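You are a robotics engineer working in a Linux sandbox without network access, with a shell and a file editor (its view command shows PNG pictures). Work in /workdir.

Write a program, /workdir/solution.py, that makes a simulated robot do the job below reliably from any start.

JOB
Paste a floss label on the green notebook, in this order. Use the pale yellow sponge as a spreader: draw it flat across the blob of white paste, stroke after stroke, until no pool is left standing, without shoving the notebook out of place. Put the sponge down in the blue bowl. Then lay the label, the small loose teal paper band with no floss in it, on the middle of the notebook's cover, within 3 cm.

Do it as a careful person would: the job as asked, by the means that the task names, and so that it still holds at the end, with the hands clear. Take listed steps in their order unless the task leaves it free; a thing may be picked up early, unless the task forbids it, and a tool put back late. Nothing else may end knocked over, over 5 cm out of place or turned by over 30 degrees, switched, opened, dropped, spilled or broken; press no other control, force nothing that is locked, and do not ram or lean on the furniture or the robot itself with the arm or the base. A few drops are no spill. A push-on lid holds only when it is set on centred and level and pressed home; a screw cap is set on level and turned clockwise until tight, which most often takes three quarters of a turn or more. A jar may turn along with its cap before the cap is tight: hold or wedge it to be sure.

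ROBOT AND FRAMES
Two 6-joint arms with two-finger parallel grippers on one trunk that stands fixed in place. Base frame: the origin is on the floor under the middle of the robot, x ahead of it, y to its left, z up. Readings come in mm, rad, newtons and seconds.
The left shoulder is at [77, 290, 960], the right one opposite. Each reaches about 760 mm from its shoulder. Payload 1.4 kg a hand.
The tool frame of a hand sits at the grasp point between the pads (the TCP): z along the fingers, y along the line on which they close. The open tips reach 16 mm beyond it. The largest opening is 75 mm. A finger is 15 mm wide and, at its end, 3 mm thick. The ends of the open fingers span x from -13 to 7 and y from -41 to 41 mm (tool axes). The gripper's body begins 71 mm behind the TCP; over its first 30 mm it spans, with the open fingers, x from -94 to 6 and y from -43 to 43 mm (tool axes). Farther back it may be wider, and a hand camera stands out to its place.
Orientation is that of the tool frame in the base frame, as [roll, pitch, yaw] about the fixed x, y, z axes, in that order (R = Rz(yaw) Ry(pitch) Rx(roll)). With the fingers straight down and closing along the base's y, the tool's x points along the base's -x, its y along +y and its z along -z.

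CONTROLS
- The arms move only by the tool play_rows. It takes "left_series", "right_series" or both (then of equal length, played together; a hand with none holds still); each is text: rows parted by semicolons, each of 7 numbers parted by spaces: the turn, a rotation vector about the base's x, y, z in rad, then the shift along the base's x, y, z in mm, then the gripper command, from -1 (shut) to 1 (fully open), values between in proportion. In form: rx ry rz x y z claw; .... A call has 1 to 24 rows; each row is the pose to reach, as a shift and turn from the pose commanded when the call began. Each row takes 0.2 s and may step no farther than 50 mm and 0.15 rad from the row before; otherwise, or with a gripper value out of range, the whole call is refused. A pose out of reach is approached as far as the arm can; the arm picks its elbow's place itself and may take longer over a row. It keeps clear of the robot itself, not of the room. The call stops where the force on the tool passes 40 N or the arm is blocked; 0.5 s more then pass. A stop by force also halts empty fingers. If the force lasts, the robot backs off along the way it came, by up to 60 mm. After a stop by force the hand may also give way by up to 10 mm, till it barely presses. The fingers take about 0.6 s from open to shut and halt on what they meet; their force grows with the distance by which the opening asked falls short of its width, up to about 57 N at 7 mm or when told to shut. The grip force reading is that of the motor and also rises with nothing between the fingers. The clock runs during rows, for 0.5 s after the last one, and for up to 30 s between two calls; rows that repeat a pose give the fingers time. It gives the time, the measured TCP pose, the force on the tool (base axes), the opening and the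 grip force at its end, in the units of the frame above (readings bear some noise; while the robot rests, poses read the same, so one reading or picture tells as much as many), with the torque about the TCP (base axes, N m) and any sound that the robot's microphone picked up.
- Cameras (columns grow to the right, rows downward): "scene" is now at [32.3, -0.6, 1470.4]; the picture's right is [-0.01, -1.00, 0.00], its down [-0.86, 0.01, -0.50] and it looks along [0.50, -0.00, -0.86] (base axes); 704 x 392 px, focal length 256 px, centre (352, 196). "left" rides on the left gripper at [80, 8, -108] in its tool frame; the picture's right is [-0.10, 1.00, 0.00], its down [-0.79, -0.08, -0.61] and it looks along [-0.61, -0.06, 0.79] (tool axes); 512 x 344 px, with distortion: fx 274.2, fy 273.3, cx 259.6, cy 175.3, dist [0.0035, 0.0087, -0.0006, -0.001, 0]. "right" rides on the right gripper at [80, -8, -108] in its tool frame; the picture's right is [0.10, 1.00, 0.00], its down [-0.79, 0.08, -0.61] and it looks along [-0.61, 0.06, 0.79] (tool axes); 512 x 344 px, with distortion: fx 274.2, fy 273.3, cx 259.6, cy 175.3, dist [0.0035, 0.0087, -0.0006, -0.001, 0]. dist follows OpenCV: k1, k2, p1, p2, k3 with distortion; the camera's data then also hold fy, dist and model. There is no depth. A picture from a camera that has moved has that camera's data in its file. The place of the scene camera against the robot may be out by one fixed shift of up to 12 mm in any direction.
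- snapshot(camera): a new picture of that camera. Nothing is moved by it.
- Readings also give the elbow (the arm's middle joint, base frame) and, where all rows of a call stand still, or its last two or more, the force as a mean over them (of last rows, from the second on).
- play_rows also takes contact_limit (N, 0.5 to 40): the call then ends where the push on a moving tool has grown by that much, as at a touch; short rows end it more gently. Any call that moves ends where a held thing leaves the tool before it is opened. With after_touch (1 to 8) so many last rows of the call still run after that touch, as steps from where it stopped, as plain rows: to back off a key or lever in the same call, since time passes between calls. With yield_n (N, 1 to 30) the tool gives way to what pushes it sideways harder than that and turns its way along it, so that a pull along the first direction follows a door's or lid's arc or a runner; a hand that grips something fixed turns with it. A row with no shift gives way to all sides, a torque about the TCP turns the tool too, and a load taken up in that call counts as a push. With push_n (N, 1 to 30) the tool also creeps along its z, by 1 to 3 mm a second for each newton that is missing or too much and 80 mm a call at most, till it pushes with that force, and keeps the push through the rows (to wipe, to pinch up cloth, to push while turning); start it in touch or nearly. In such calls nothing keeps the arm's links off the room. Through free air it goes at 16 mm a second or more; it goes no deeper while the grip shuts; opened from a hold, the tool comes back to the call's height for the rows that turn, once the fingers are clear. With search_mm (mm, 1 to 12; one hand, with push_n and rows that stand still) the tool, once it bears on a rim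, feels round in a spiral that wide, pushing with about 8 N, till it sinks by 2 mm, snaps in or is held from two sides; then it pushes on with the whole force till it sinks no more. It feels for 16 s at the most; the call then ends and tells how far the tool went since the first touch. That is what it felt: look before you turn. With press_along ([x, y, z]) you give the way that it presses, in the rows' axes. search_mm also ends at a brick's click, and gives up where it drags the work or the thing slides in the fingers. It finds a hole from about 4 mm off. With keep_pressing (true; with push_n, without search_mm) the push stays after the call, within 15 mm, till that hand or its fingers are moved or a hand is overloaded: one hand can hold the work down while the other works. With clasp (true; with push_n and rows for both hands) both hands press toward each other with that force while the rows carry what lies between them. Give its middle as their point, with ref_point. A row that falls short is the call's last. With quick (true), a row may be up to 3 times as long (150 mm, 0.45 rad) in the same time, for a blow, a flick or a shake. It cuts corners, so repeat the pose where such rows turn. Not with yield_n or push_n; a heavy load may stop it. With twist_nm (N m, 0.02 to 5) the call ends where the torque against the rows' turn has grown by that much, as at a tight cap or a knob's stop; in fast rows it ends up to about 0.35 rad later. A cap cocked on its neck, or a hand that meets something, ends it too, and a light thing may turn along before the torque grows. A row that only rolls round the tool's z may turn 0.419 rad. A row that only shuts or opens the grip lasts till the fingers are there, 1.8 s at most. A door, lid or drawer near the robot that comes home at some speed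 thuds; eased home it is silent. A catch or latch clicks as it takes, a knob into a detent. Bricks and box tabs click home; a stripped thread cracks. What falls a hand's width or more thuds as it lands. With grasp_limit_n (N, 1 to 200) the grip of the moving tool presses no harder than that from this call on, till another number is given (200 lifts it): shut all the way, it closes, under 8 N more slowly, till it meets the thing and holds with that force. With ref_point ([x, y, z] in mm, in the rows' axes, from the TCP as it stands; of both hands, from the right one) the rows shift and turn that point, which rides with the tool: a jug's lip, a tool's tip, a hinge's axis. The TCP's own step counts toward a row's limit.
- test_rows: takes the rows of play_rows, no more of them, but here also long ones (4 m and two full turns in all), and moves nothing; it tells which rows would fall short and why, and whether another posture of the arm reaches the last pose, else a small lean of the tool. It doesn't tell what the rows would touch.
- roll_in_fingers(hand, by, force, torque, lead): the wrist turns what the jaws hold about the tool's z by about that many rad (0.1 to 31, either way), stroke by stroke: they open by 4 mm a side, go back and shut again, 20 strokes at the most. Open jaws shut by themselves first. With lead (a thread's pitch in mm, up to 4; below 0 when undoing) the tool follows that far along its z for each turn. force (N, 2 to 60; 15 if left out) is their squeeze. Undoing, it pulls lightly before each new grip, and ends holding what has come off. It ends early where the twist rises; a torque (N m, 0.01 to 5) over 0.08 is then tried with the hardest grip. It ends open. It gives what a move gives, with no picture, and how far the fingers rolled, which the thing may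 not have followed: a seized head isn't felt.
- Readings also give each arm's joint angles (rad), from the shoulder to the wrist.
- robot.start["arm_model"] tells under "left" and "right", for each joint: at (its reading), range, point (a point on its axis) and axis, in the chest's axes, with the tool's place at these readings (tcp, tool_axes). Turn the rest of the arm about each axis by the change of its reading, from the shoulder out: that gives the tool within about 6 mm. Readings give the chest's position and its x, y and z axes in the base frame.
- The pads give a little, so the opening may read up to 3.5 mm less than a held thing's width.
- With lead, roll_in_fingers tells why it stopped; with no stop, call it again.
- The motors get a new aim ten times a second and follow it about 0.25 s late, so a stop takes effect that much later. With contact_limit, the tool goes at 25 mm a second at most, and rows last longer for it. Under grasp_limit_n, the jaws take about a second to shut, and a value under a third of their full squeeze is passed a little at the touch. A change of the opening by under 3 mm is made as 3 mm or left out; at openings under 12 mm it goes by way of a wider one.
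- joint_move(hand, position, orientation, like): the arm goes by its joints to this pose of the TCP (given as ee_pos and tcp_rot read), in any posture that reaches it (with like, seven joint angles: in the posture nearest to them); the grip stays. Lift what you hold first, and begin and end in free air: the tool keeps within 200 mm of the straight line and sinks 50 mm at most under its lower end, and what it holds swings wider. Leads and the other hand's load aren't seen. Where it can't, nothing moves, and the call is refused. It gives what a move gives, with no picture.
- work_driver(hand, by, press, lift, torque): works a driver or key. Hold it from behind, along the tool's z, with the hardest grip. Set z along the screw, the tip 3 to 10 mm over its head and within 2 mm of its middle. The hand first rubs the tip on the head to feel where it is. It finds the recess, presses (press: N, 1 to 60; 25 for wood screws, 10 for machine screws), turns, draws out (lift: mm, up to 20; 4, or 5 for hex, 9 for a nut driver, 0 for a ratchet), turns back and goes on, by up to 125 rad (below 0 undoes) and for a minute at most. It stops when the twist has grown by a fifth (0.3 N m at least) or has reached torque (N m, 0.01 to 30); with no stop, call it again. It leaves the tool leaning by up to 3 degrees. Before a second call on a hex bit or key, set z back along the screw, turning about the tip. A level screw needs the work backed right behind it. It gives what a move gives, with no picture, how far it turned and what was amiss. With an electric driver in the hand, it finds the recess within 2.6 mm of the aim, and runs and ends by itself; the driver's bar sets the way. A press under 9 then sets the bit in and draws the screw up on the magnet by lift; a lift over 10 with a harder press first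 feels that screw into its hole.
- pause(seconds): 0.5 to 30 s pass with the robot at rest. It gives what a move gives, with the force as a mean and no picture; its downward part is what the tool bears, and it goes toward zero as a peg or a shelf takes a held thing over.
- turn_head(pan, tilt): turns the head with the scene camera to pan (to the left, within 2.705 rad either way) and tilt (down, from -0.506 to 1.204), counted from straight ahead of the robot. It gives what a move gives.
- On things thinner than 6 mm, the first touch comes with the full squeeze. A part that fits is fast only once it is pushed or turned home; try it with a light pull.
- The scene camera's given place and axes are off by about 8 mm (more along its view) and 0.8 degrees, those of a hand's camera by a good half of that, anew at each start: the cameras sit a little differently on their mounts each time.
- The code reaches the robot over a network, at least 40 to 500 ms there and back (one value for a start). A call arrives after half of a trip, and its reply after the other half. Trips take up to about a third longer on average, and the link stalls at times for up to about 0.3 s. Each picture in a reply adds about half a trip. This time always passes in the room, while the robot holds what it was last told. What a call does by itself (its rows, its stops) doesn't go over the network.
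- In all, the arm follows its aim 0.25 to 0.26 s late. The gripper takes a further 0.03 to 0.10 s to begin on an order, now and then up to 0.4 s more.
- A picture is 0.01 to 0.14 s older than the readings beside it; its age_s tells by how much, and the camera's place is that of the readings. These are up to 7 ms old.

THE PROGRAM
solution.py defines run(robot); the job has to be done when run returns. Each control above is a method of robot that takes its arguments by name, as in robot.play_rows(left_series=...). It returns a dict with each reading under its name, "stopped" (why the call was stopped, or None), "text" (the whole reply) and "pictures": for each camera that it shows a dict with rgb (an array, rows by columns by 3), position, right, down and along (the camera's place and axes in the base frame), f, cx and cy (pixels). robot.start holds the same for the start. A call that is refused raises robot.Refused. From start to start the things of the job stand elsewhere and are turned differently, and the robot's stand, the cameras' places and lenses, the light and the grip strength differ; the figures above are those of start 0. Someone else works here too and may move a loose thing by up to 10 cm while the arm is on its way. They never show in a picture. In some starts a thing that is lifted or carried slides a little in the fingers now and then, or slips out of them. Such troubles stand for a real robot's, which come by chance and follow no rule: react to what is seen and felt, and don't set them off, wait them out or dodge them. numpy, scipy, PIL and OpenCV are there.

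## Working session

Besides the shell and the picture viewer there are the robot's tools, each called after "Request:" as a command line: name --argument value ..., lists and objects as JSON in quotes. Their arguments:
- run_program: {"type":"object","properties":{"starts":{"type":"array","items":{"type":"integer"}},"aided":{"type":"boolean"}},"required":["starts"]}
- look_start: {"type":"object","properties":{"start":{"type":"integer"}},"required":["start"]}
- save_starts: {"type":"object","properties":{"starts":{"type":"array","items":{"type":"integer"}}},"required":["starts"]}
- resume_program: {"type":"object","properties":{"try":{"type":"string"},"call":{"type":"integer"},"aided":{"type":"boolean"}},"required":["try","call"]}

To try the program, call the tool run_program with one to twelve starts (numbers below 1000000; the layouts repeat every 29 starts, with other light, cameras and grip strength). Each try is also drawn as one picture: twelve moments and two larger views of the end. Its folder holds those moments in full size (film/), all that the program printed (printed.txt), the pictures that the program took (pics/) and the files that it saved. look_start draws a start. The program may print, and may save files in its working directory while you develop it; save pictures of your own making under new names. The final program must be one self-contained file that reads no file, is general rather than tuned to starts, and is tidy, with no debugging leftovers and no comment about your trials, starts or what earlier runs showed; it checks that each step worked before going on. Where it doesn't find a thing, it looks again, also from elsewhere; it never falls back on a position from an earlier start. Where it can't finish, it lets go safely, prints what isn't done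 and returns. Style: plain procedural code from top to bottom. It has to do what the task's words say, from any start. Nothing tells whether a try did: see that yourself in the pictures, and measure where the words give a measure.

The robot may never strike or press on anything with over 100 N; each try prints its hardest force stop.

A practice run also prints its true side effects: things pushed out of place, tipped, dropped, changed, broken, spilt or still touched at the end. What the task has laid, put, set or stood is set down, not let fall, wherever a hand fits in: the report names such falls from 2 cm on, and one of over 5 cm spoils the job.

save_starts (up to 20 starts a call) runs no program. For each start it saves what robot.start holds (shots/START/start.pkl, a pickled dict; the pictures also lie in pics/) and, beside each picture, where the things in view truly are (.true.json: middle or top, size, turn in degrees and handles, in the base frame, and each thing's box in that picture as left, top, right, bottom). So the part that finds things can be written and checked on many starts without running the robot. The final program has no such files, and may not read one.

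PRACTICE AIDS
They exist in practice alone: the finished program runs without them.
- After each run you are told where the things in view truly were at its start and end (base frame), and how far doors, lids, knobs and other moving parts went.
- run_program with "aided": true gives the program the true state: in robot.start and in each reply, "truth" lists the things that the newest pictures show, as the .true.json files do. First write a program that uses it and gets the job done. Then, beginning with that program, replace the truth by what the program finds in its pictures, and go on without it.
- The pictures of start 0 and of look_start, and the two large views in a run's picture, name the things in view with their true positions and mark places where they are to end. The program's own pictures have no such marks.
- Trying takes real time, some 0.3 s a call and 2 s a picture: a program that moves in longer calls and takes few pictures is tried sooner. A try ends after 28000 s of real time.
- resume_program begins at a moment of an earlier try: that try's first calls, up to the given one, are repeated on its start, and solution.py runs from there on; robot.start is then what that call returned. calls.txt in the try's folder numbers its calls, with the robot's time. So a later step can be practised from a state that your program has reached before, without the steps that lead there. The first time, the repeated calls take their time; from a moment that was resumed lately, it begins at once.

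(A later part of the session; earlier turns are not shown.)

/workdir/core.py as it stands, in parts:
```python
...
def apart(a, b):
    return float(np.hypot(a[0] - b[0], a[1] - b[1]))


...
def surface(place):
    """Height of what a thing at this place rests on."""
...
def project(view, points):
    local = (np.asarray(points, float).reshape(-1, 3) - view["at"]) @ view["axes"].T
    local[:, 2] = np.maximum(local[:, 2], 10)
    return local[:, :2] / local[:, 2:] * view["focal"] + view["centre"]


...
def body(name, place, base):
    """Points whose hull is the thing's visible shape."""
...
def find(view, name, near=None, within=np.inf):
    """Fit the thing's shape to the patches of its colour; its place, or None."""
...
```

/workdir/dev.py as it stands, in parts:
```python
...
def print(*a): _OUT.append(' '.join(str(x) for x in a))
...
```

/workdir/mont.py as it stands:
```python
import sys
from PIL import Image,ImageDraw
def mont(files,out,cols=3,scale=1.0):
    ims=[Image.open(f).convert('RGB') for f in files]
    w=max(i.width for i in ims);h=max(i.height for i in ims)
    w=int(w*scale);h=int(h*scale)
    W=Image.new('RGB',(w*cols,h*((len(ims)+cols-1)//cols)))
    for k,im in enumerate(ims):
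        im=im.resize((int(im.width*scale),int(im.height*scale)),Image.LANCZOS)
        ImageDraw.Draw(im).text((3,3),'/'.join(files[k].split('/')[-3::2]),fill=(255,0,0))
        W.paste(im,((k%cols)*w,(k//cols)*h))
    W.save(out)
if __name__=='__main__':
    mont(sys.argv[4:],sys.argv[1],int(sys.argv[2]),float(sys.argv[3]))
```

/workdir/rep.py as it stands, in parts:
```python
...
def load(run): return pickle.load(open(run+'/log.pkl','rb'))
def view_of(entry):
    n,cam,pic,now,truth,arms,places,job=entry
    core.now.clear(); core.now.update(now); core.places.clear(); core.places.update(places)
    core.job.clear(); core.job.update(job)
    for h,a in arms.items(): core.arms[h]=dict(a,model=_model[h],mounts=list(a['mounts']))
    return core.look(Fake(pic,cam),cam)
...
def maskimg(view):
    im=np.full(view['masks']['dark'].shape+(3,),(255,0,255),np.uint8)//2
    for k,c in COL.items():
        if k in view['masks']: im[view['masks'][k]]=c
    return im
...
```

Request:
run_program --starts '[1,2,3,4,5,6,7,8,9,10]' --aided true

```text
start 1: the program ran to its end; ended at 132 s after 115 calls; force stops 0; side effects: none; picture: runs/012_start1/film.png
truly, at the start (base frame, mm): dabbing sponge middle [432.0, -203.0, 774.0]; water bowl top [514.0, -400.0, 765.0], turned -155.0 degrees; empty skein band middle [432.0, 453.0, 763.0], turned 115.0 degrees; pattern notebook middle [497.0, 63.0, 766.0], turned -97.0 degrees; water bowl middle [514.0, -400.0, 788.0], turned -155.0 degrees; floss cone middle [665.0, -320.0, 824.0], turned -90.0 degrees
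truly, at the end (base frame, mm): dabbing sponge middle [520.0, -402.0, 779.0]; water bowl top [514.0, -400.0, 765.0], turned -155.0 degrees; empty skein band middle [480.0, 68.0, 776.0], turned 135.0 degrees; pattern notebook middle [497.0, 63.0, 766.0], turned -97.0 degrees
truly, parts that move: winder chuck turns from 0 (shut) to 360 (open) degrees: 0 at the start, 0 to 0 on the way, 0 at the end; winder crank turns from 0 (shut) to 360 (open) degrees: 0 at the start, 0 to 0 on the way, 0 at the end; hoop thumb screw turns from -360 (shut) to 360 (open) degrees: -0 at the start, -0 to -0 on the way, -0 at the end
Done: the paste is spread, the sponge is in the bowl and the label is  strokes 4

start 2: the program ran to its end; ended at 182 s after 139 calls; force stops 0; side effects: none; picture: runs/012_start2/film.png
truly, at the start (base frame, mm): dabbing sponge middle [412.0, -122.0, 774.0]; empty skein band middle [419.0, 325.0, 763.0], turned 45.0 degrees; pattern notebook middle [540.0, 50.0, 766.0], turned 0.0 degrees; water bowl middle [588.0, -386.0, 788.0], turned -98.0 degrees; floss cone middle [715.0, -320.0, 824.0], turned -90.0 degrees; practice hoop middle [740.0, -148.0, 765.0], turned -70.0 degrees
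truly, at the end (base frame, mm): dabbing sponge middle [597.0, -387.0, 780.0]; water bowl top [588.0, -386.0, 765.0], turned -98.0 degrees; empty skein band middle [538.0, 48.0, 776.0], turned -47.0 degrees; pattern notebook middle [540.0, 50.0, 766.0], turned 0.0 degrees
truly, parts that move: winder chuck turns from 0 (shut) to 360 (open) degrees: 0 at the start, 0 to 0 on the way, 0 at the end; winder crank turns from 0 (shut) to 360 (open) degrees: 0 at the start, 0 to 0 on the way, 0 at the end; hoop thumb screw turns from -360 (shut) to 360 (open) degrees: -0 at the start, -0 to -0 on the way, -0 at the end
free_spot [409 -119 1.06] 0.70 -> [449 -119]  | Done: the paste is spread, the sponge is in the bowl and the label is  strokes 4

start 3: the program ran to its end; ended at 144 s after 124 calls; force stops 0; side effects: none; picture: runs/012_start3/film.png
truly, at the start (base frame, mm): dabbing sponge middle [465.0, -183.0, 774.0]; water bowl top [494.0, -438.0, 765.0], turned -54.0 degrees; empty skein band middle [503.0, 347.0, 763.0], turned 106.0 degrees; pattern notebook middle [481.0, -8.0, 766.0], turned 175.0 degrees; water bowl middle [494.0, -438.0, 788.0], turned -54.0 degrees; winder crank middle [634.0, -580.0, 823.0], turned to 0.0 degrees (shut 0.0, open 360.0)
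truly, at the end (base frame, mm): dabbing sponge middle [501.0, -440.0, 779.0]; water bowl top [494.0, -438.0, 765.0], turned -54.0 degrees; empty skein band middle [475.0, -12.0, 776.0], turned 122.0 degrees; pattern notebook middle [481.0, -8.0, 766.0], turned 175.0 degrees; water bowl middle [494.0, -438.0, 788.0], turned -54.0 degrees
truly, parts that move: winder crank turns from 0 (shut) to 360 (open) degrees: 0 at the start, 0 to 0 on the way, 0 at the end; winder chuck turns from 0 (shut) to 360 (open) degrees: 0 at the start, 0 to 0 on the way, 0 at the end; hoop thumb screw turns from -360 (shut) to 360 (open) degrees: -0 at the start, -0 to -0 on the way, -0 at the end
free_spot [469 -170 -0.29] 0.61 -> [459 -180]  | Done: the paste is spread, the sponge is in the bowl and the label is  strokes 3

start 4: the program ran to its end; ended at 143 s after 105 calls; force stops 0; side effects: none; picture: runs/012_start4/film.png
truly, at the start (base frame, mm): dabbing sponge middle [394.0, -89.0, 774.0]; water bowl top [400.0, -322.0, 765.0], turned 159.0 degrees; empty skein band middle [531.0, 306.0, 763.0], turned 179.0 degrees; pattern notebook middle [440.0, 100.0, 766.0], turned 0.0 degrees; water bowl middle [400.0, -322.0, 788.0], turned 159.0 degrees; floss cone middle [615.0, -270.0, 824.0], turned -90.0 degrees; practice hoop middle [640.0, -98.0, 765.0], turned -70.0 degrees; winder chuck middle [615.0, -380.0, 806.0], turned to 0.0 degrees (shut 0.0, open 360.0)
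truly, at the end (base frame, mm): dabbing sponge middle [406.0, -324.0, 779.0]; water bowl top [400.0, -322.0, 765.0], turned 159.0 degrees; empty skein band middle [438.0, 88.0, 776.0], turned 170.0 degrees; pattern notebook middle [440.0, 100.0, 766.0], turned 0.0 degrees; water bowl middle [400.0, -322.0, 788.0], turned 159.0 degrees
truly, parts that move: winder chuck turns from 0 (shut) to 360 (open) degrees: 0 at the start, 0 to 0 on the way, 0 at the end; winder crank turns from 0 (shut) to 360 (open) degrees: 0 at the start, 0 to 0 on the way, 0 at the end; hoop thumb screw turns from -360 (shut) to 360 (open) degrees: -0 at the start, -0 to -0 on the way, -0 at the end
Done: the paste is spread, the sponge is in the bowl and the label is  strokes 3

start 5: the program ran to its end; ended at 125 s after 100 calls; force stops 0; side effects: none; picture: runs/012_start5/film.png
truly, at the start (base frame, mm): dabbing sponge middle [380.0, -185.0, 774.0]; water bowl top [446.0, -373.0, 765.0], turned -50.0 degrees; empty skein band middle [381.0, 227.0, 763.0], turned 103.0 degrees; pattern notebook middle [471.0, 3.0, 766.0], turned 172.0 degrees; water bowl middle [446.0, -373.0, 788.0], turned -50.0 degrees; floss cone middle [665.0, -370.0, 824.0], turned -90.0 degrees; practice hoop middle [690.0, -198.0, 765.0], turned -70.0 degrees
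truly, at the end (base frame, mm): dabbing sponge middle [452.0, -374.0, 779.0]; water bowl top [446.0, -373.0, 765.0], turned -50.0 degrees; empty skein band middle [468.0, 3.0, 776.0], turned 125.0 degrees; pattern notebook middle [471.0, 3.0, 766.0], turned 172.0 degrees; water bowl middle [446.0, -373.0, 788.0], turned -50.0 degrees
truly, parts that move: winder chuck turns from 0 (shut) to 360 (open) degrees: 0 at the start, 0 to 0 on the way, 0 at the end; winder crank turns from 0 (shut) to 360 (open) degrees: 0 at the start, 0 to 0 on the way, 0 at the end
Done: the paste is spread, the sponge is in the bowl and the label is  strokes 3

start 6: the program ran to its end; ended at 211 s after 167 calls; force stops 0; side effects: none; picture: runs/012_start6/film.png
truly, at the start (base frame, mm): dabbing sponge middle [498.0, -110.0, 774.0]; water bowl top [449.0, -322.0, 765.0], turned -107.0 degrees; empty skein band middle [400.0, 214.0, 763.0], turned 21.0 degrees; pattern notebook middle [540.0, 45.0, 766.0], turned 2.0 degrees; water bowl middle [449.0, -322.0, 788.0], turned -107.0 degrees
truly, at the end (base frame, mm): dabbing sponge middle [456.0, -323.0, 779.0]; water bowl top [449.0, -322.0, 765.0], turned -107.0 degrees; empty skein band middle [539.0, 50.0, 776.0], turned -5.0 degrees; pattern notebook middle [540.0, 45.0, 766.0], turned 2.0 degrees; water bowl middle [449.0, -322.0, 788.0], turned -107.0 degrees
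truly, parts that move: winder chuck turns from 0 (shut) to 360 (open) degrees: 0 at the start, 0 to 0 on the way, 0 at the end; winder crank turns from 0 (shut) to 360 (open) degrees: 0 at the start, 0 to 0 on the way, 0 at the end
take label [0.44 0.58 0.72] -> False  lift -8.6 mounts ([2.59 -1.12 -3 | lay_label -> False  |     #122 play t155 [530.8, 56.4, 781.9] F[0.5, -0.5, -0.1] gap 6.0/8.3 | touch_down left -> False  | set_down left [536 55 1.58] 773.00 -0.48 -> False  | lay_label -> False  | Done: the paste is spread, the sponge is in the bowl and the label is  strokes 3

start 7: the program ran to its end; ended at 182 s after 144 calls; force stops 0; side effects: none; picture: runs/012_start7/film.png
truly, at the start (base frame, mm): dabbing sponge middle [414.0, -132.0, 774.0]; water bowl top [467.0, -386.0, 765.0], turned 32.0 degrees; empty skein band middle [406.0, 193.0, 763.0], turned 41.0 degrees; pattern notebook middle [440.0, 50.0, 766.0], turned 0.0 degrees; water bowl middle [467.0, -386.0, 788.0], turned 32.0 degrees; winder crank middle [584.0, -530.0, 823.0], turned to 0.0 degrees (shut 0.0, open 360.0); winder chuck middle [615.0, -430.0, 806.0], turned to 0.0 degrees (shut 0.0, open 360.0); floss cone middle [615.0, -320.0, 824.0], turned -90.0 degrees
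truly, at the end (base frame, mm): dabbing sponge middle [475.0, -385.0, 779.0]; water bowl top [468.0, -383.0, 765.0], turned 31.0 degrees; empty skein band middle [442.0, 49.0, 776.0], turned -15.0 degrees; pattern notebook middle [440.0, 50.0, 766.0], turned 0.0 degrees; water bowl middle [468.0, -383.0, 788.0], turned 31.0 degrees
truly, parts that move: winder crank turns from 0 (shut) to 360 (open) degrees: 0 at the start, 0 to 0 on the way, 0 at the end; winder chuck turns from 0 (shut) to 360 (open) degrees: 0 at the start, 0 to 0 on the way, 0 at the end; hoop thumb screw turns from -360 (shut) to 360 (open) degrees: -0 at the start, -0 to -0 on the way, -0 at the end
free_spot [408 -129 1.48] 0.61 -> [408 -129]  |     #109 play t140 [413.7, 107.2, 820.7] F[0.3, 0.6, -0.4] gap 0.0/20. | lay_label -> False  | Done: the paste is spread, the sponge is in the bowl and the label is  strokes 3

start 8: the program ran to its end; ended at 199 s after 149 calls; force stops 0; side effects: none; picture: runs/012_start8/film.png
truly, at the start (base frame, mm): dabbing sponge middle [382.0, -104.0, 774.0]; water bowl top [362.0, -363.0, 765.0], turned -52.0 degrees; empty skein band middle [304.0, 411.0, 763.0], turned 60.0 degrees; pattern notebook middle [440.0, 50.0, 766.0], turned 0.0 degrees; water bowl middle [362.0, -363.0, 788.0], turned -52.0 degrees; practice hoop middle [640.0, -148.0, 765.0], turned -70.0 degrees; floss cone middle [615.0, -320.0, 824.0], turned -90.0 degrees
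truly, at the end (base frame, mm): dabbing sponge middle [369.0, -367.0, 779.0]; water bowl top [362.0, -365.0, 765.0], turned -51.0 degrees; empty skein band middle [438.0, 34.0, 776.0], turned -22.0 degrees; pattern notebook middle [440.0, 49.0, 766.0], turned 0.0 degrees; water bowl middle [362.0, -365.0, 788.0], turned -51.0 degrees
truly, parts that move: winder chuck turns from 0 (shut) to 360 (open) degrees: 0 at the start, 0 to 0 on the way, 0 at the end; winder crank turns from 0 (shut) to 360 (open) degrees: 0 at the start, 0 to 0 on the way, 0 at the end
free_spot [378 -102 3.01] 0.61 -> [378 -112]  |     #112 play t151 [390.5, 135.9, 817.1] F[0.6, -0.2, 0.7] gap 0.0/43. | lay_label -> False  | Done: the paste is spread, the sponge is in the bowl and the label is  strokes 3

start 9: the program ran to its end; ended at 185 s after 125 calls; force stops 0; side effects: none; picture: runs/012_start9/film.png
truly, at the start (base frame, mm): dabbing sponge middle [367.0, -119.0, 774.0]; water bowl top [428.0, -388.0, 765.0], turned 7.0 degrees; empty skein band middle [465.0, 315.0, 763.0], turned 10.0 degrees; pattern notebook middle [490.0, 50.0, 766.0], turned 0.0 degrees; water bowl middle [428.0, -388.0, 788.0], turned 7.0 degrees; practice hoop middle [690.0, -148.0, 765.0], turned -70.0 degrees; floss cone middle [665.0, -320.0, 824.0], turned -90.0 degrees
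truly, at the end (base frame, mm): dabbing sponge middle [435.0, -389.0, 779.0]; water bowl top [428.0, -388.0, 765.0], turned 7.0 degrees; empty skein band middle [488.0, 47.0, 776.0], turned -52.0 degrees; pattern notebook middle [490.0, 50.0, 766.0], turned 0.0 degrees; water bowl middle [428.0, -388.0, 788.0], turned 7.0 degrees
truly, parts that move: winder chuck turns from 0 (shut) to 360 (open) degrees: 0 at the start, 0 to 0 on the way, 0 at the end; winder crank turns from 0 (shut) to 360 (open) degrees: 0 at the start, 0 to 0 on the way, 0 at the end; hoop thumb screw turns from -360 (shut) to 360 (open) degrees: -0 at the start, -0 to -0 on the way, -0 at the end
free_spot [365 -116 2.35] 0.61 -> [385 -121]  | Done: the paste is spread, the sponge is in the bowl and the label is  strokes 3

start 10: the program ran to its end; ended at 197 s after 169 calls; force stops 0; side effects: none; picture: runs/012_start10/film.png
truly, at the start (base frame, mm): dabbing sponge middle [351.0, -219.0, 774.0]; water bowl top [354.0, -407.0, 765.0], turned 153.0 degrees; empty skein band middle [504.0, 179.0, 763.0], turned -95.0 degrees; pattern notebook middle [440.0, 0.0, 766.0], turned 0.0 degrees; water bowl middle [354.0, -407.0, 788.0], turned 153.0 degrees; floss cone middle [615.0, -370.0, 824.0], turned -90.0 degrees; practice hoop middle [640.0, -198.0, 765.0], turned -70.0 degrees; winder chuck middle [615.0, -480.0, 806.0], turned to 0.0 degrees (shut 0.0, open 360.0)
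truly, at the end (base frame, mm): dabbing sponge middle [365.0, -412.0, 779.0]; water bowl top [359.0, -409.0, 765.0], turned 154.0 degrees; empty skein band middle [437.0, -3.0, 776.0], turned -57.0 degrees; pattern notebook middle [440.0, 0.0, 766.0], turned 0.0 degrees; water bowl middle [359.0, -409.0, 788.0], turned 154.0 degrees
truly, parts that move: winder chuck turns from 0 (shut) to 360 (open) degrees: 0 at the start, 0 to 0 on the way, 0 at the end; winder crank turns from 0 (shut) to 360 (open) degrees: 0 at the start, 0 to 0 on the way, 0 at the end; hoop thumb screw turns from -360 (shut) to 360 (open) degrees: -0 at the start, -0 to -0 on the way, -0 at the end
free_spot [348 -218 -0.43] 0.61 -> [348 -218]  | spread_paste -> False  | Done: the paste is spread, the sponge is in the bowl and the label is  strokes 3
```

```bash
cd /workdir; sed -n '/^stow_sponge/,$p' runs/012_start6/trace.txt | grep -v "^      move\|find bowl\|find sponge" | cut -c1-130 | head -90
```

```text
stow_sponge -> True 
  #72 snap11 scene
find notebook -> [533 54 1.59]  err [-7 9] z766
find label -> [395 225 0.68]  err [-5.34 11] z763
survey notebook label -> True 
    #73 join t93 [346.1, 236.5, 887.8] F[4.1, 0.8, -0.3] gap 75.0/0.0  
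    #74 play t94 [345.8, 235.9, 887.7] F[4.5, 1.6, 0.0] gap 75.0/0.0  
  #75 snap12 left
find label [395 225 0.68] 170 -> [383 228 0.72]  err [-17 14] z763
spot_from_above label -> True 
choose_grasp left [383 228 0.72] [0.44 0.58 0.72] -> (0.72, 0.44) 
    #76 play t97 [373.3, 224.9, 802.6] F[0.8, 0.5, 1.4] gap 75.0/0.1  
  #77 snap13 left
find label [383 228 0.72] 130 -> [388 217 0.71]  err [-12 3.09] z763
choose_grasp left [388 217 0.71] [0.44 0.58 0.72] -> (0.71, 0.44) 
    #78 play t98 [383.3, 212.6, 804.8] F[-1.8, 3.0, 0.0] gap 75.0/0.0  
  #79 snap14 left
find label [388 217 0.71] 130 -> [391 218 0.72]  err [-9 3.94] z763
    #80 play t100 [383.5, 214.1, 792.8] F[0.3, -0.5, 0.7] gap 30.5/0.0  
    #81 play t102 [382.4, 214.3, 781.9] F[-0.5, -1.2, 1.9] gap 30.5/0.0  
    #82 play t103 [382.7, 214.1, 779.2] F[-0.4, -1.9, 1.3] gap 30.5/0.1  
    #83 play t104 [383.4, 214.0, 775.4] F[-0.2, -1.2, 1.3] gap 30.5/0.1  
    #84 play t105 [383.3, 213.9, 772.9] F[-0.2, -1.0, 1.5] gap 30.5/0.0  
    #85 play t106 [383.5, 213.8, 770.1] F[-0.9, -0.9, 1.7] gap 30.5/0.2  
    #86 play t107 [383.9, 213.8, 768.9] F[-1.3, -0.3, 4.2] gap 30.2/0.0  
    #87 play t108 [383.9, 213.8, 768.9] F[-2.0, -0.2, 6.0] gap 30.2/0.0  
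    #88 play t109 [384.0, 213.7, 768.9] F[-3.0, 1.1, 8.6] gap 30.2/0.1  
touch_down left -> True 
  #89 snap15 left
find label [391 218 0.72] 50 -> [401 222 0.68]  err [0.51 8] z763
    #90 play t111 [383.5, 212.9, 769.0] F[-1.0, 0.8, 0.1] gap 30.2/0.1  
    #91 play t117 [380.4, 215.9, 770.8] F[-0.1, -0.7, 3.2] gap 2.0/3.5  
take label [0.44 0.58 0.72] -> False  lift -8.6 mounts ([2.59 -1.12 -3.66], [2.47 -1.72 -3.34]) offset [5.25 17]
lay_label -> False 
    #92 play t119 [379.2, 216.3, 771.2] F[-0.7, 0.9, 1.5] gap 0.0/45.0  
    #93 play t120 [381.0, 215.9, 770.9] F[0.3, 0.5, -0.2] gap 26.0/0.1  
    #94 play t122 [382.0, 215.4, 807.6] F[0.5, 0.5, -2.4] gap 26.0/0.0  
let_go left -> None 
    #95 play t123 [382.5, 216.0, 902.2] F[-3.2, 1.5, -3.3] gap 26.0/0.1  
    #96 join t125 [132.1, 559.8, 960.3] F[1.8, -1.8, -1.2] gap 26.0/0.0  
  #97 snap16 scene
find notebook -> [538 51 1.59]  err [-1.64 6.01] z766
find label -> [409 231 0.28]  err [0.84 8] z763
survey notebook label -> True 
    #98 join t127 [360.9, 240.5, 893.3] F[-1.5, 0.8, -1.0] gap 26.0/0.1  
    #99 play t129 [360.7, 240.2, 893.3] F[0.4, 1.1, 1.7] gap 74.5/0.0  
  #100 snap17 left
find label [409 231 0.28] 170 -> [395 233 0.18]  err [-13 10] z763
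spot_from_above label -> True 
choose_grasp left [395 233 0.18] [0.44 0.58 0.72] -> (0.18, 0.44) 
    #101 play t131 [385.5, 233.5, 795.6] F[0.6, 0.7, 1.9] gap 74.5/0.1  
  #102 snap18 left
find label [395 233 0.18] 130 -> [402 229 0.16]  err [-5.80 5.96] z763
choose_grasp left [402 229 0.16] [0.44 0.58 0.72] -> (0.16, 0.44) 
    #103 play t132 [396.7, 227.2, 796.7] F[-2.5, 1.2, 1.6] gap 74.5/0.1  
  #104 snap19 left
find label [402 229 0.16] 130 -> [404 229 0.17]  err [-4.12 6.09] z763
    #105 play t134 [394.9, 229.7, 783.5] F[-2.3, 0.2, 1.7] gap 50.8/0.1  
    #106 play t136 [395.1, 227.6, 773.3] F[-0.7, 1.7, 3.7] gap 29.8/0.0  
    #107 play t137 [394.7, 227.5, 771.1] F[0.1, 0.4, 2.0] gap 29.8/0.1  
    #108 play t138 [395.2, 227.2, 768.6] F[0.0, 1.1, 3.0] gap 29.8/0.8  
    #109 play t139 [395.2, 227.4, 768.6] F[-1.3, 0.4, 6.6] gap 29.8/0.5  
    #110 play t140 [395.2, 227.4, 768.6] F[-2.4, 0.4, 11.0] gap 29.8/0.1  
touch_down left -> True 
  #111 snap20 left
find label [404 229 0.17] 50 -> [405 228 0.16]  err [-3.25 4.87] z763
    #112 play t141 [395.4, 227.7, 768.6] F[0.3, -0.2, 1.0] gap 29.5/0.1  
    #113 play t144 [395.5, 227.7, 768.6] F[0.1, -0.7, 0.2] gap 10.0/7.2  
    #114 play t146 [397.5, 227.8, 805.9] F[1.0, -0.6, -0.9] gap 10.0/6.7  
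take label [0.44 0.58 0.72] -> True  lift -8.9 mounts ([2.59 -1.12 -3.66], [2.47 -1.72 -3.34], [2.56 -1.78 -3.14], [2.34 -1.55 -3.
    #115 play t148 [510.1, 61.1, 812.8] F[-4.7, 2.3, 0.3] gap 10.0/6.6  
  #116 snap21 left
find notebook [534 48 1.59] 200 -> [536 55 1.58]  err [-3.96 10] z766
sight left notebook 803.00 (20, 80) -> <> 
    #117 play t149 [529.0, 57.1, 801.6] F[-9.7, 3.6, 0.0] gap 10.0/6.9  
    #118 play t150 [528.0, 57.8, 787.8] F[1.0, -1.3, 1.7] gap 10.0/6.9  
    #119 play t151 [528.1, 57.8, 785.0] F[0.1, 0.0, 2.3] gap 10.0/7.0  
    #120 play t152 [528.5, 57.5, 782.5] F[0.3, -0.4, 2.9] gap 10.0/6.5  
    #121 play t154 [528.6, 57.5, 782.4] F[-1.6, 0.1, 2.6] gap 10.0/7.0  
    #122 play t155 [530.8, 56.4, 781.9] F[0.5, -0.5, -0.1] gap 6.0/8.3 STOPPED stopped in row 2 (left hand): the held thing left t
touch_down left -> False 
set_down left [536 55 1.58] 773.00 -0.48 -> False 
lay_label -> False 
    #123 play t156 [529.7, 57.3, 800.7] F[0.4, -0.2, -2.9] gap 6.2/8.2  
    #124 play t159 [397.5, 227.7, 803.2] F[2.8, -1.2, -0.6] gap 6.2/8.1  
    #125 play t160 [394.9, 227.3, 772.9] F[0.5, 0.6, 2.1] gap 6.2/8.4  
    #126 play t161 [395.2, 227.4, 769.8] F[-0.2, -0.5, 2.8] gap 6.2/8.2  
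    #127 play t162 [396.0, 227.3, 767.9] F[0.6, -0.6, 3.3] gap 6.2/8.3  
    #128 play t164 [396.0, 227.2, 767.7] F[-0.8, 0.5, 6.5] gap 6.2/7.9  
    #129 play t165 [396.0, 227.2, 767.7] F[-2.1, 0.9, 9.8] gap 6.2/8.2  
```

```bash
cd /workdir; python3 mont.py /tmp/a.png 4 0.9 $(ls runs/012_start6/pics/*_left.png | tail -n +2 | head -12)
```

```text
(no output)
```

View /tmp/a.png

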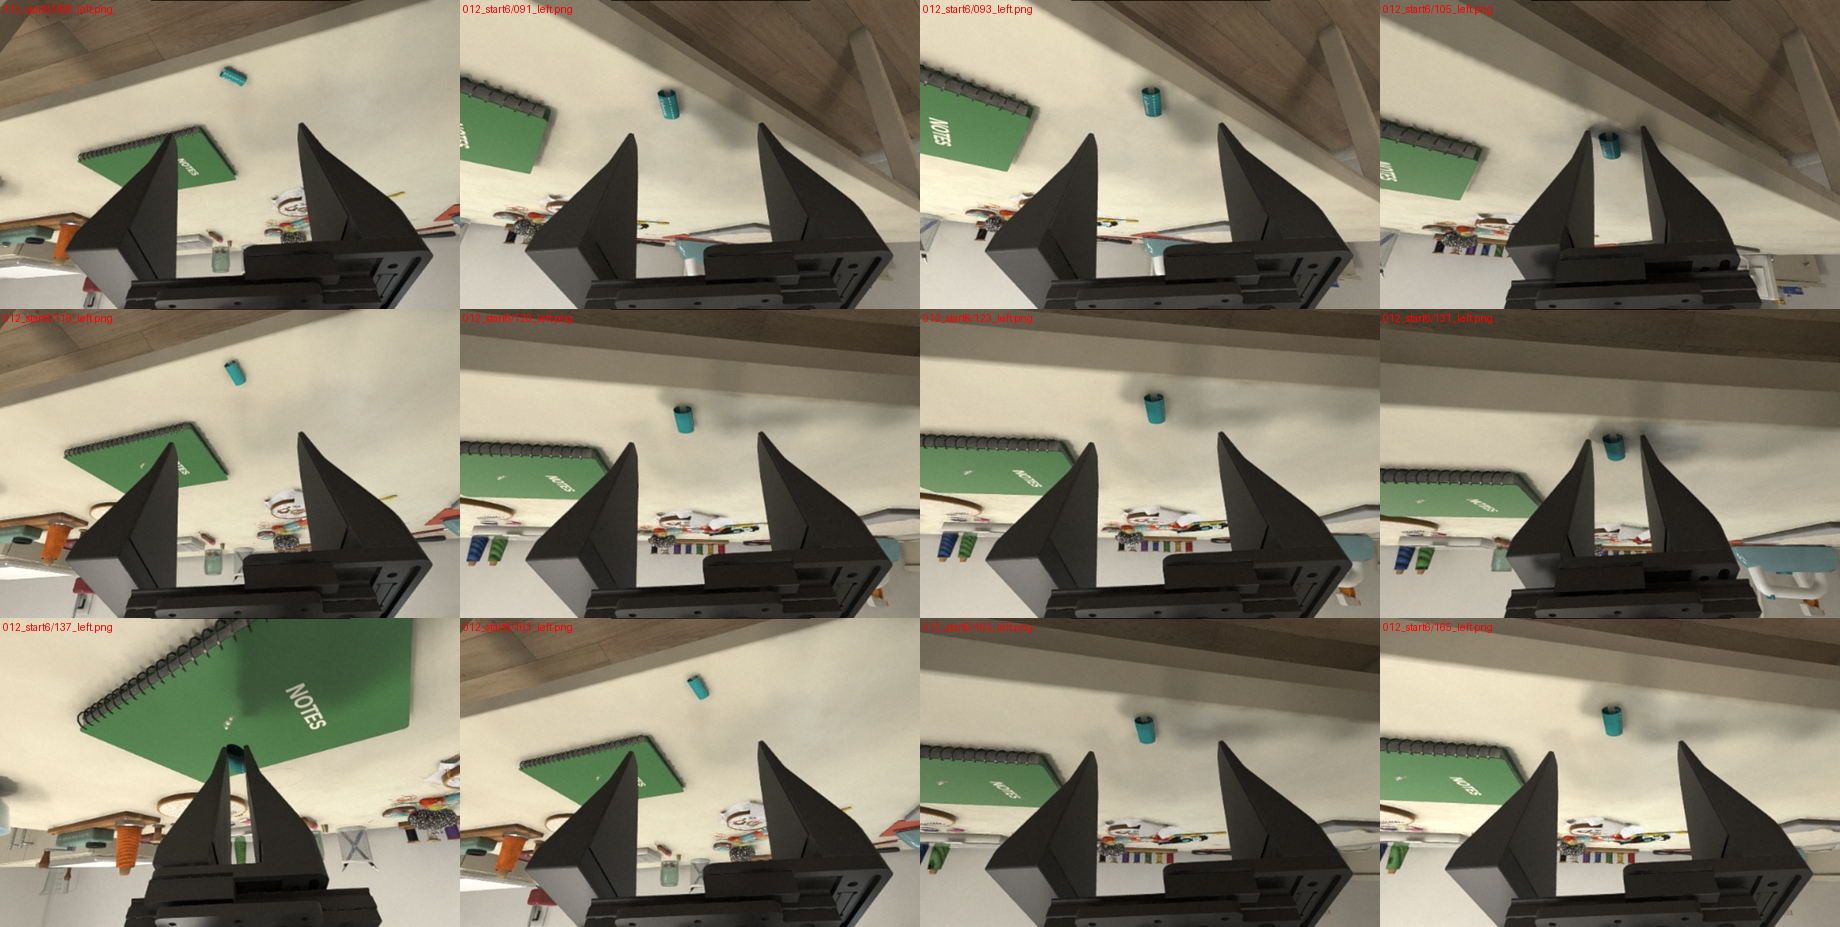

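```bash
cd /workdir; for s in 7 8; do echo == $s; sed -n '/^stow_sponge/,$p' runs/012_start$s/trace.txt | grep -v "^      move\|find bowl\|find sponge" | cut -c1-150 | sed -n '12,42p'; done; grep -h "^take label" runs/012*/trace.txt | cut -c1-70; for s in 1 2 3 4 5 6 7 8 9 10; do echo $s $(grep -B3 "^take label" runs/012_start$s/trace.txt | grep -o "gap [0-9./]*" | tr '\n' ' '); done
```

```text
== 7
    #97 play t124 [410.6, 185.5, 805.1] F[-3.6, 2.6, 0.1] gap 75.0/0.1  
  #98 snap14 left
find label [410 192 1.04] 130 -> [408 190 1.04]  err [1.79 -2.83] z763
    #99 play t126 [403.5, 186.1, 794.1] F[0.3, 0.3, 1.8] gap 30.4/0.0  
    #100 play t127 [402.2, 186.0, 782.5] F[0.0, 0.3, 1.8] gap 30.4/0.1  
    #101 play t128 [401.7, 185.4, 778.7] F[-0.9, 0.6, 2.2] gap 30.4/0.1  
    #102 play t130 [401.8, 185.4, 778.4] F[-1.5, 0.7, 3.4] gap 30.4/0.0  
    #103 play t131 [401.8, 185.3, 778.2] F[-1.0, 1.8, 5.9] gap 30.4/0.0  
    #104 play t132 [402.1, 185.6, 778.2] F[-1.1, 0.6, 7.6] gap 30.4/0.0  
touch_down left -> True 
  #105 snap15 left
find label [408 190 1.04] 50 -> [406 188 1.03]  err [-0.39 -5.49] z763
    #106 play t133 [402.2, 186.0, 779.0] F[-0.7, -0.5, 0.6] gap 30.4/0.1  
    #107 play t136 [403.6, 185.9, 778.6] F[-0.1, 0.2, 0.1] gap 11.8/7.2  
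    #108 play t137 [406.3, 184.8, 815.2] F[3.5, -2.5, -0.9] gap 11.8/7.2  
take label [0.44 0.58 0.72] -> True  lift 0.7 mounts ([0.66 1.23 1.50], [-0.03 0.22 1.55]) offset [-14 -30]
    #109 play t140 [413.7, 107.2, 820.7] F[0.3, 0.6, -0.4] gap 0.0/20.5 STOPPED stopped in row 8 (left hand): the held thing left the tool; the comman
sight left notebook 803.00 (20, 80) -> None 
lay_label -> False 
    #110 play t141 [413.7, 107.2, 820.6] F[-0.3, -0.4, 0.3] gap 0.0/20.6  
    #111 play t142 [413.7, 107.0, 820.7] F[-0.8, 0.9, 0.3] gap 26.0/0.1  
    #112 play t144 [414.4, 107.9, 854.8] F[-0.5, 0.6, -1.6] gap 26.0/0.1  
let_go left -> None 
    #113 play t145 [414.3, 108.2, 900.2] F[0.6, 0.9, -3.9] gap 26.0/0.1  
    #114 join t147 [132.8, 562.9, 959.1] F[2.5, 4.1, 0.1] gap 26.0/0.0  
  #115 snap16 scene
find notebook -> [440 39 1.57]  err [-0.40 -11] z766
find label -> [417 126 0.47]  err [-1.07 -9] z776
survey notebook label -> True 
    #116 join t149 [373.3, 145.8, 894.0] F[0.3, 0.3, 1.5] gap 26.0/0.1  
    #117 play t151 [373.4, 146.6, 894.0] F[-1.0, 0.0, 0.5] gap 75.0/0.0  
== 8
    #99 play t133 [301.8, 393.5, 800.8] F[-1.9, 0.4, 0.8] gap 75.0/0.1  
  #100 snap14 left
find label [310 402 1.49] 130 -> [307 406 1.44]  err [2.95 -4.77] z763
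    #101 play t135 [304.9, 398.3, 794.1] F[0.1, -0.5, 0.9] gap 29.8/0.0  
    #102 play t137 [303.5, 399.6, 782.3] F[0.1, 0.0, 1.8] gap 29.8/0.2  
    #103 play t138 [303.4, 399.1, 780.2] F[-0.2, 0.4, 1.8] gap 29.8/0.0  
    #104 play t139 [304.3, 399.5, 776.9] F[0.0, -0.7, 2.6] gap 29.8/0.0  
    #105 play t140 [303.8, 399.0, 774.8] F[-0.4, 0.2, 2.7] gap 29.8/0.1  
    #106 play t141 [304.0, 398.8, 774.6] F[-1.8, -0.9, 8.4] gap 29.6/0.1  
    #107 play t142 [304.0, 398.8, 774.6] F[-4.2, -1.2, 11.5] gap 29.6/0.0  
touch_down left -> True 
  #108 snap15 left
find label [307 406 1.44] 50 -> [307 410 1.44]  err [3.19 -0.96] z763
    #109 play t144 [304.0, 398.7, 774.8] F[0.0, -0.4, 0.4] gap 29.8/0.1  
    #110 play t146 [305.5, 399.4, 775.4] F[-1.5, 1.4, 0.2] gap 9.4/41.5  
    #111 play t148 [306.9, 399.7, 811.9] F[2.2, 0.2, -2.3] gap 10.0/6.3  
take label [0.44 0.58 0.72] -> True  lift -2.9 mounts ([-0.47 0.16 3.55], [-1.25 0.07 3.86]) offset [-22 -36]
    #112 play t151 [390.5, 135.9, 817.1] F[0.6, -0.2, 0.7] gap 0.0/43.0 STOPPED stopped in row 12 (left hand): the held thing left the tool; the comma
sight left notebook 803.00 (20, 80) -> None 
lay_label -> False 
    #113 play t152 [390.5, 135.9, 817.1] F[0.5, 1.4, -0.6] gap 0.0/43.2  
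    #114 play t154 [390.6, 136.1, 817.1] F[-0.4, -0.1, -1.3] gap 26.0/0.1  
    #115 play t155 [390.3, 136.0, 852.4] F[0.3, 0.6, -3.5] gap 26.0/0.2  
let_go left -> None 
    #116 play t157 [389.2, 135.8, 901.2] F[1.1, 1.7, -1.7] gap 26.0/0.1  
    #117 join t159 [131.6, 558.1, 954.6] F[0.8, -0.5, -2.9] gap 26.0/0.0  
  #118 snap16 scene
find notebook -> [441 27 1.56]  err [0.87 -23] z766
find label -> [392 179 0.15]  err [4.11 -15] z763
survey notebook label -> True 
    #119 join t161 [347.2, 195.3, 893.8] F[2.1, -0.4, 1.9] gap 26.0/0.1  
take label [0.44 0.58 0.72] -> True  lift -0.4 mounts ([5.84 9 -4.75],
take label [0.44 0.58 0.72] -> True  lift -1.6 mounts ([-2.72 0.47 4.6
take label [0.44 0.58 0.72] -> True  lift 2.5 mounts ([8 -6.51 5.94], 
take label [0.44 0.58 0.72] -> True  lift 1.7 mounts ([-0.78 -4.97 7],
take label [0.44 0.58 0.72] -> True  lift -5.2 mounts ([0.14 -0.04 3.5
take label [0.44 0.58 0.72] -> True  lift 0.6 mounts ([-4.85 -1.40 -3.
take label [0.44 0.58 0.72] -> False  lift -8.6 mounts ([2.59 -1.12 -3
take label [0.44 0.58 0.72] -> True  lift -8.9 mounts ([2.59 -1.12 -3.
take label [0.44 0.58 0.72] -> True  lift -9.0 mounts ([2.59 -1.12 -3.
take label [0.44 0.58 0.72] -> True  lift 0.7 mounts ([0.66 1.23 1.50]
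take label [0.44 0.58 0.72] -> True  lift 1.9 mounts ([0.66 1.23 1.50]
take label [0.44 0.58 0.72] -> True  lift -2.9 mounts ([-0.47 0.16 3.5
take label [0.44 0.58 0.72] -> True  lift -4.9 mounts ([-0.47 0.16 3.5
take label [0.44 0.58 0.72] -> True  lift 3.9 mounts ([-2.04 -5.01 5.3
1 gap 11.3/19.5 gap 11.3/19.6
2 gap 6.2/46.0 gap 6.2/46.1
3 gap 11.2/19.0 gap 11.2/18.9
4 gap 6.2/35.2 gap 6.2/35.0
5 gap 11.8/7.7 gap 11.8/8.6
6 gap 30.2/0.1 gap 2.0/3.5 gap 10.0/7.2 gap 10.0/6.7 gap 6.2/8.9 gap 6.2/8.4
7 gap 11.8/7.2 gap 11.8/7.2 gap 11.8/7.8 gap 11.8/7.6
8 gap 9.4/41.5 gap 10.0/6.3 gap 11.4/6.8 gap 11.4/7.2
9 gap 6.2/8.0 gap 6.2/8.4
10 gap 12.0/4.8 gap 12.0/4.6
```

```bash
cd /workdir; cat > paste.py <<'EOF'
# top views of the cover's middle for each look in the spreading step
import rep, core, numpy as np, cv2, sys
from PIL import Image, ImageDraw
rows=[]
for run in sys.argv[1:]:
    L=rep.load(run); row=[]
    for i,e in enumerate(L):
        if e[1]=='scene' or not e[5][e[1]]['load']: continue
        if 'notebook' not in e[6]: continue
        pos=np.array(e[3][e[1]+'_ee_pos'])
        if core.apart(pos,e[6]['notebook'])>90: continue
        v=rep.view_of(e); p=core.find(v,'notebook')
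        if p is None: continue
        pic=e[2]; K=np.array([[pic['f'],0,pic['cx']],[0,pic['fy'],pic['cy']],[0,0,1]])
        rgb=cv2.undistort(np.ascontiguousarray(pic['rgb'],np.uint8),K,np.array(pic['dist'],float))
        g=np.moveaxis(np.mgrid[45:-45:-0.5,45:-45:-0.5],0,2)+p[:2]
        px=core.project(v,np.dstack([g,np.full(g.shape[:2],774.)])).astype(np.float32).reshape(g.shape)
        im=Image.fromarray(cv2.remap(rgb,px,None,cv2.INTER_CUBIC)); ImageDraw.Draw(im).text((2,2),run[5:]+' %d%s'%(i,e[1][0]),fill=(255,255,0)); row.append(np.array(im))
    rows.append(row[:8])
n=max(len(r) for r in rows)
cols=[np.vstack(r+[np.zeros((180,180,3),np.uint8)]*(n-len(r))) for r in rows]
Image.fromarray(np.hstack(cols)).save('/tmp/a.png')
EOF
python3 paste.py runs/012_start{1,2,3,4,5,6,7,8,9,10}
```

```text
(no output)
```

View /tmp/a.png

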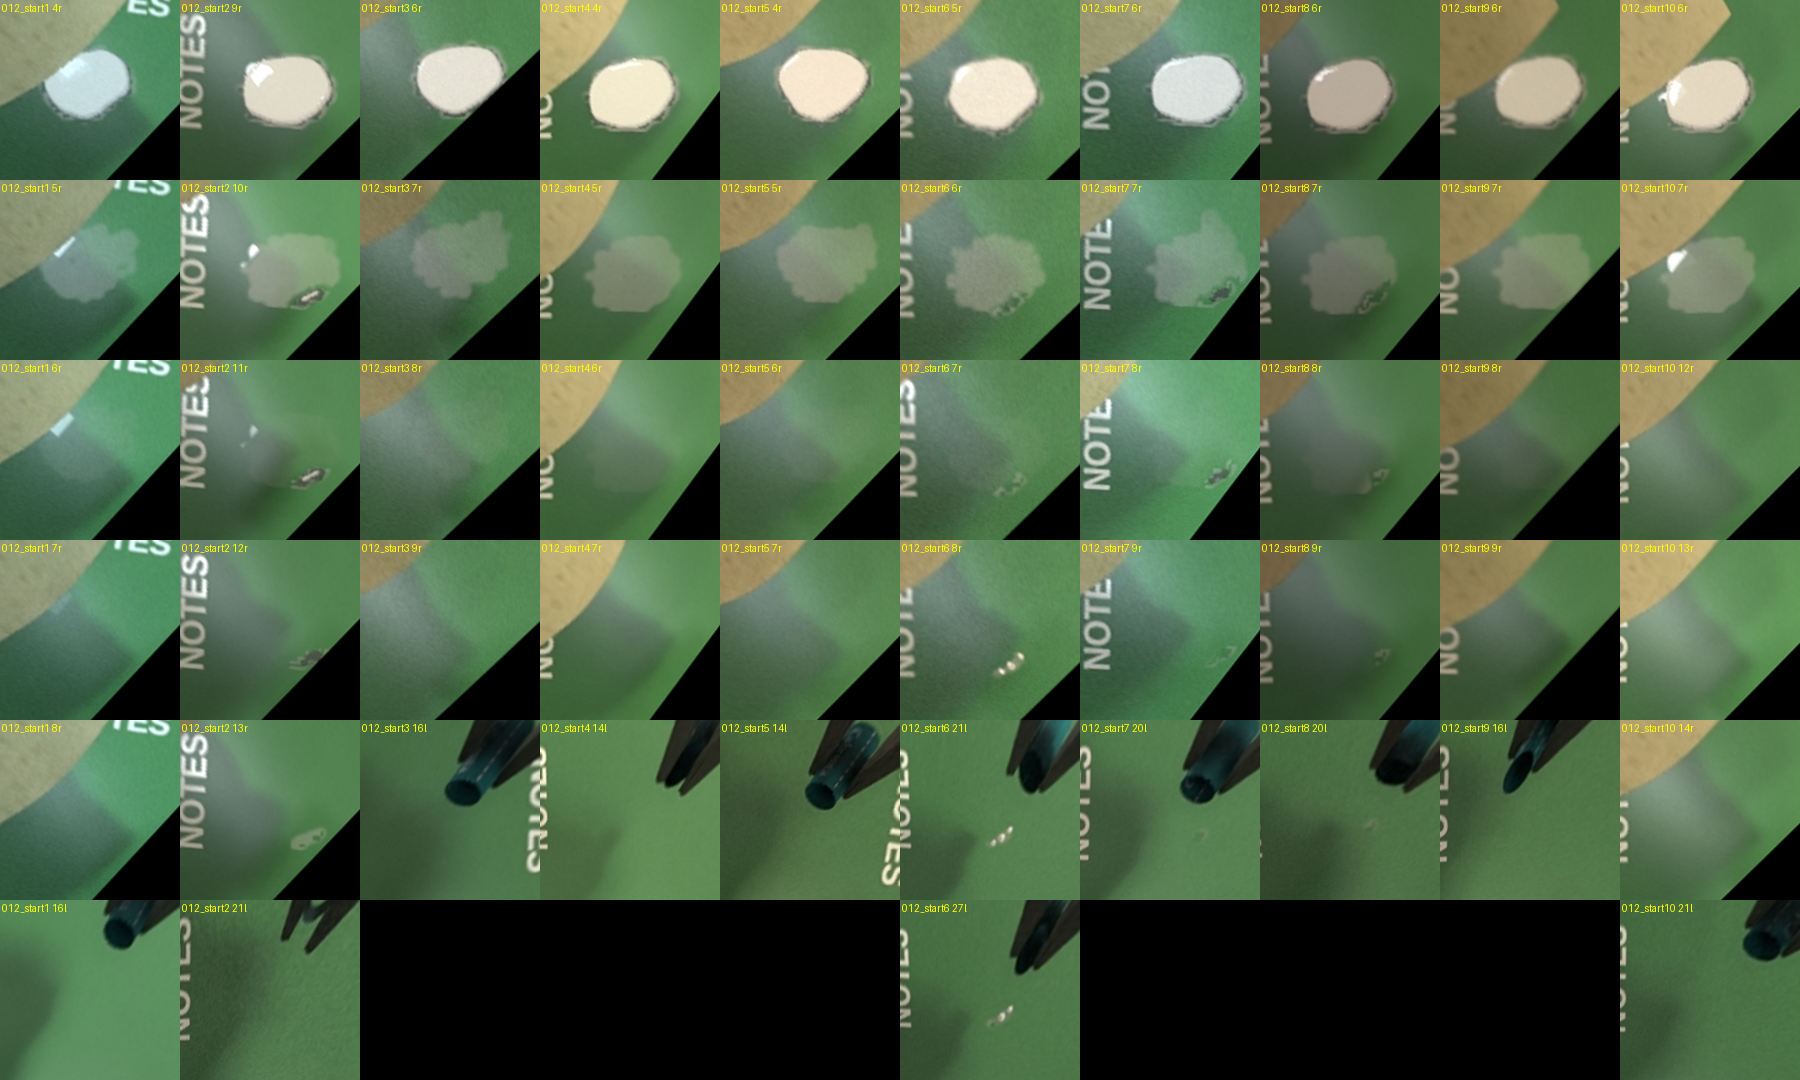

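```bash
cd /workdir; python3 - <<'EOF'
import rep, core, numpy as np, glob
from scipy.spatial.transform import Rotation
for name,cam in (('sponge','right'),('label','left')):
  print(name)
  for s in range(1,11):
    L=rep.load(f'runs/012_start{s}'); out=[]
    for i,e in enumerate(L):
        if e[1]!=cam or name not in e[4]: continue
        pos=np.array(e[3][cam+'_ee_pos']); R=Rotation.from_euler('xyz',e[3][cam+'_tcp_rot']).as_matrix()
        h=-R[:,0].copy(); h[2]=0; h/=np.linalg.norm(h); t=np.array(e[4][name]['centre'])
        if e[5][cam]['load']==name:
            out.append('held%+.0f/%+.0f'%((t-pos)@h,t[2]-pos[2])); continue
        if core.apart(pos,t)>30 or pos[2]>850: continue
        v=rep.view_of(e); p=core.find(v,name,t,60)
        if p is None: continue
        out.append('z%.0f:%+.0f'%(pos[2],(p[:2]-t[:2])@h[:2]))
    print(s,' '.join(out))
EOF
for s in 1 4 8; do grep "find notebook \[\|^set_down left" runs/012_start$s/trace.txt | tail -3; done; grep -n -B14 -A12 "^spread_paste -> False" runs/012_start10/trace.txt | cut -c1-140 | grep -v "      move"
```

```text
sponge
1 z824:-8 z772:-2 held+5/-10 held+5/-12 held+5/-11 held+5/-10 held+5/-10 held+3/-8
2 z828:+5 z778:+1 z827:+6 z829:+3 z827:+4 z826:+4 z784:-10 held+13/-17 held+11/-19 held+12/-19 held+12/-19 held+12/-17 held+15/-16
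3 z826:-4 z776:-8 z825:-1 z775:-5 held+14/-10 held+14/-10 held+14/-11 held+15/-11 held+13/-9
4 z824:-3 z776:-2 held+5/-16 held+5/-16 held+5/-17 held+5/-16 held+6/-11
5 z824:+1 z779:-3 held+8/-14 held+9/-16 held+9/-15 held+9/-15 held+9/-13
6 z826:+3 z822:+5 z783:-9 held+10/-16 held+10/-17 held+10/-18 held+10/-18 held+12/-14
7 z827:+8 z778:+2 z827:+5 z784:-7 held+13/-18 held+12/-19 held+12/-19 held+12/-18 held+13/-16
8 z827:-2 z777:-4 z827:-0 z778:-4 held+12/-11 held+12/-11 held+11/-11 held+11/-10 held+15/-7
9 z826:-3 z777:-3 z826:+0 z776:-2 held+7/-13 held+7/-14 held+7/-14 held+6/-14 held+8/-9
10 z827:-2 z776:-3 z827:-7 z772:-2 held-1/-12 held-1/-12 z819:-2 z771:-2 held+3/-11 held+2/-12 held+3/-12 held+5/-10
label
1 z805:+4 z804:+3 z777:+2 held+7/-12 z822:-3
2 z805:+7 z802:+8 z780:+1 held+1/-12 z832:+13
3 z800:+1 z779:-3 held+4/-17 z830:+3
4 z804:-8 z772:-3 held+17/-7 z821:-2
5 z802:+3 z778:+1 held+4/-18 z828:+6
6 z803:-7 z805:-5 z769:+5 z796:-5 z797:-3 z769:-2 held+15/-5 z794:-5 z796:-3 z768:-2 held+12/-4 z818:-3
7 z805:-2 z778:-5 z812:-1 z792:-4 held+3/-18 z830:+7
8 z801:-4 z775:-1 z800:-8 z773:-7 held+21/-11 z823:-6
9 z806:+9 z781:+2 held-0/-18 z832:+9
10 z806:-1 z776:-0 held+9/-13 z824:-0
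find notebook [494 60 2.97] 200 -> [494 60 2.97]  err [-2.81 -2.62] z766
find notebook [494 68 3.03] 200 -> [480 68 2.95]  err [-17 5.11] z766
set_down left [480 68 2.95] 773.00 -0.50 -> True 
find notebook [445 104 1.58] 200 -> [446 103 1.58]  err [5.53 3.17] z766
find notebook [432 97 1.57] 200 -> [435 102 1.58]  err [-5.37 2.20] z766
set_down left [435 102 1.58] 773.00 -0.49 -> True 
find notebook [446 54 1.62] 200 -> [447 54 1.62]  err [6.71 4.28] z766
find notebook [429 44 1.56] 200 -> [429 50 1.69]  err [-11 0.15] z766
set_down left [429 50 1.69] 773.00 -0.59 -> True 
90-    #51 play t60 [472.7, -38.8, 798.6] F[0.0, 0.8, 2.8] gap 30.4/4.2  
91-    #52 play t61 [473.1, -38.3, 797.5] F[0.2, -0.7, 3.4] gap 30.5/5.0  
92-    #53 play t62 [473.7, -38.1, 796.7] F[-1.7, -0.9, 3.8] gap 30.5/4.7  
93-touch_down right -> True 
94-    #54 play t66 [417.0, 40.1, 797.2] F[-1.6, -5.6, 2.9] gap 30.5/4.8  
95-    #55 play t67 [417.9, 37.6, 819.7] F[4.3, 3.3, -2.4] gap 30.4/4.3  
97-stroke [444 0.56] 1 -> True 
98-    #56 play t68 [445.2, -5.2, 842.5] F[0.6, -0.9, -2.4] gap 30.4/4.4  
100-  #57 snap7 right
101-find notebook [446 -2.19 1.59] 200 -> [447 -2.36 1.59]  err [7 -2.36] z766
102-sight right notebook 821.00 (0, 70) -> <> 
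103-find_pools -> None 
104:spread_paste -> False 
105-    #58 play t69 [445.7, -5.4, 855.6] F[2.7, 2.1, -1.8] gap 30.4/4.2  
107-    #59 play t71 [347.8, -221.7, 855.1] F[3.0, 0.8, -0.6] gap 30.4/4.6  
109-    #60 play t73 [342.6, -221.6, 786.2] F[0.4, -0.3, 2.5] gap 30.4/4.0  
111-    #61 play t74 [343.3, -221.0, 784.5] F[0.3, -1.0, 2.4] gap 30.4/4.1  
112-    #62 play t75 [344.4, -221.0, 782.2] F[0.2, -0.6, 4.4] gap 30.5/4.5  
113-    #63 play t76 [345.4, -220.4, 779.7] F[-2.7, -1.7, 4.6] gap 30.5/5.1  
114-    #64 play t77 [346.3, -220.1, 778.1] F[-1.9, -1.5, 6.9] gap 30.6/5.0  
115-    #65 play t78 [347.3, -219.7, 776.8] F[-1.4, -1.8, 7.6] gap 30.6/5.5  
116-    #66 play t79 [348.5, -218.9, 774.9] F[-1.5, -2.4, 10.0] gap 30.7/6.1  
```

```bash
cd /workdir; cat > ov.py <<'EOF'
# ov.py name run:idx ...  overlay of the fit
import rep, core, numpy as np, cv2, sys
from PIL import Image
name=sys.argv[1]; rows=[]
for a in sys.argv[2:]:
    run,i=a.split(':'); e=rep.load('runs/'+run)[int(i)]; v=rep.view_of(e); p=core.find(v,name)
    m=rep.maskimg(v); rgb=np.array(e[2]['rgb'],np.uint8)
    if p is not None:
        h=cv2.convexHull(np.int32(core.project(v,core.body(name,p,core.surface(p) if name in core.HAND else 760)))); cv2.polylines(m,[h],True,(255,0,0),1)
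    print(a,p,e[4].get(name,{}).get('centre'))
    rows.append(np.vstack([rgb,m]))
h=max(r.shape[0] for r in rows)
Image.fromarray(np.hstack([np.pad(r,((0,h-r.shape[0]),(0,0),(0,0))) for r in rows])).save('/tmp/a.png')
EOF
python3 ov.py notebook 012_start1:16 012_start8:20 012_start4:14
```

```text
012_start1:16 [480.33993804  68.10804165   2.9536872 ] [497.0, 63.0, 766.0]
012_start8:20 [429.3728842   50.1457991    1.68549802] [440.0, 50.0, 766.0]
012_start4:14 [434.63032352 102.20386297   1.57746862] [440.0, 100.0, 766.0]
```

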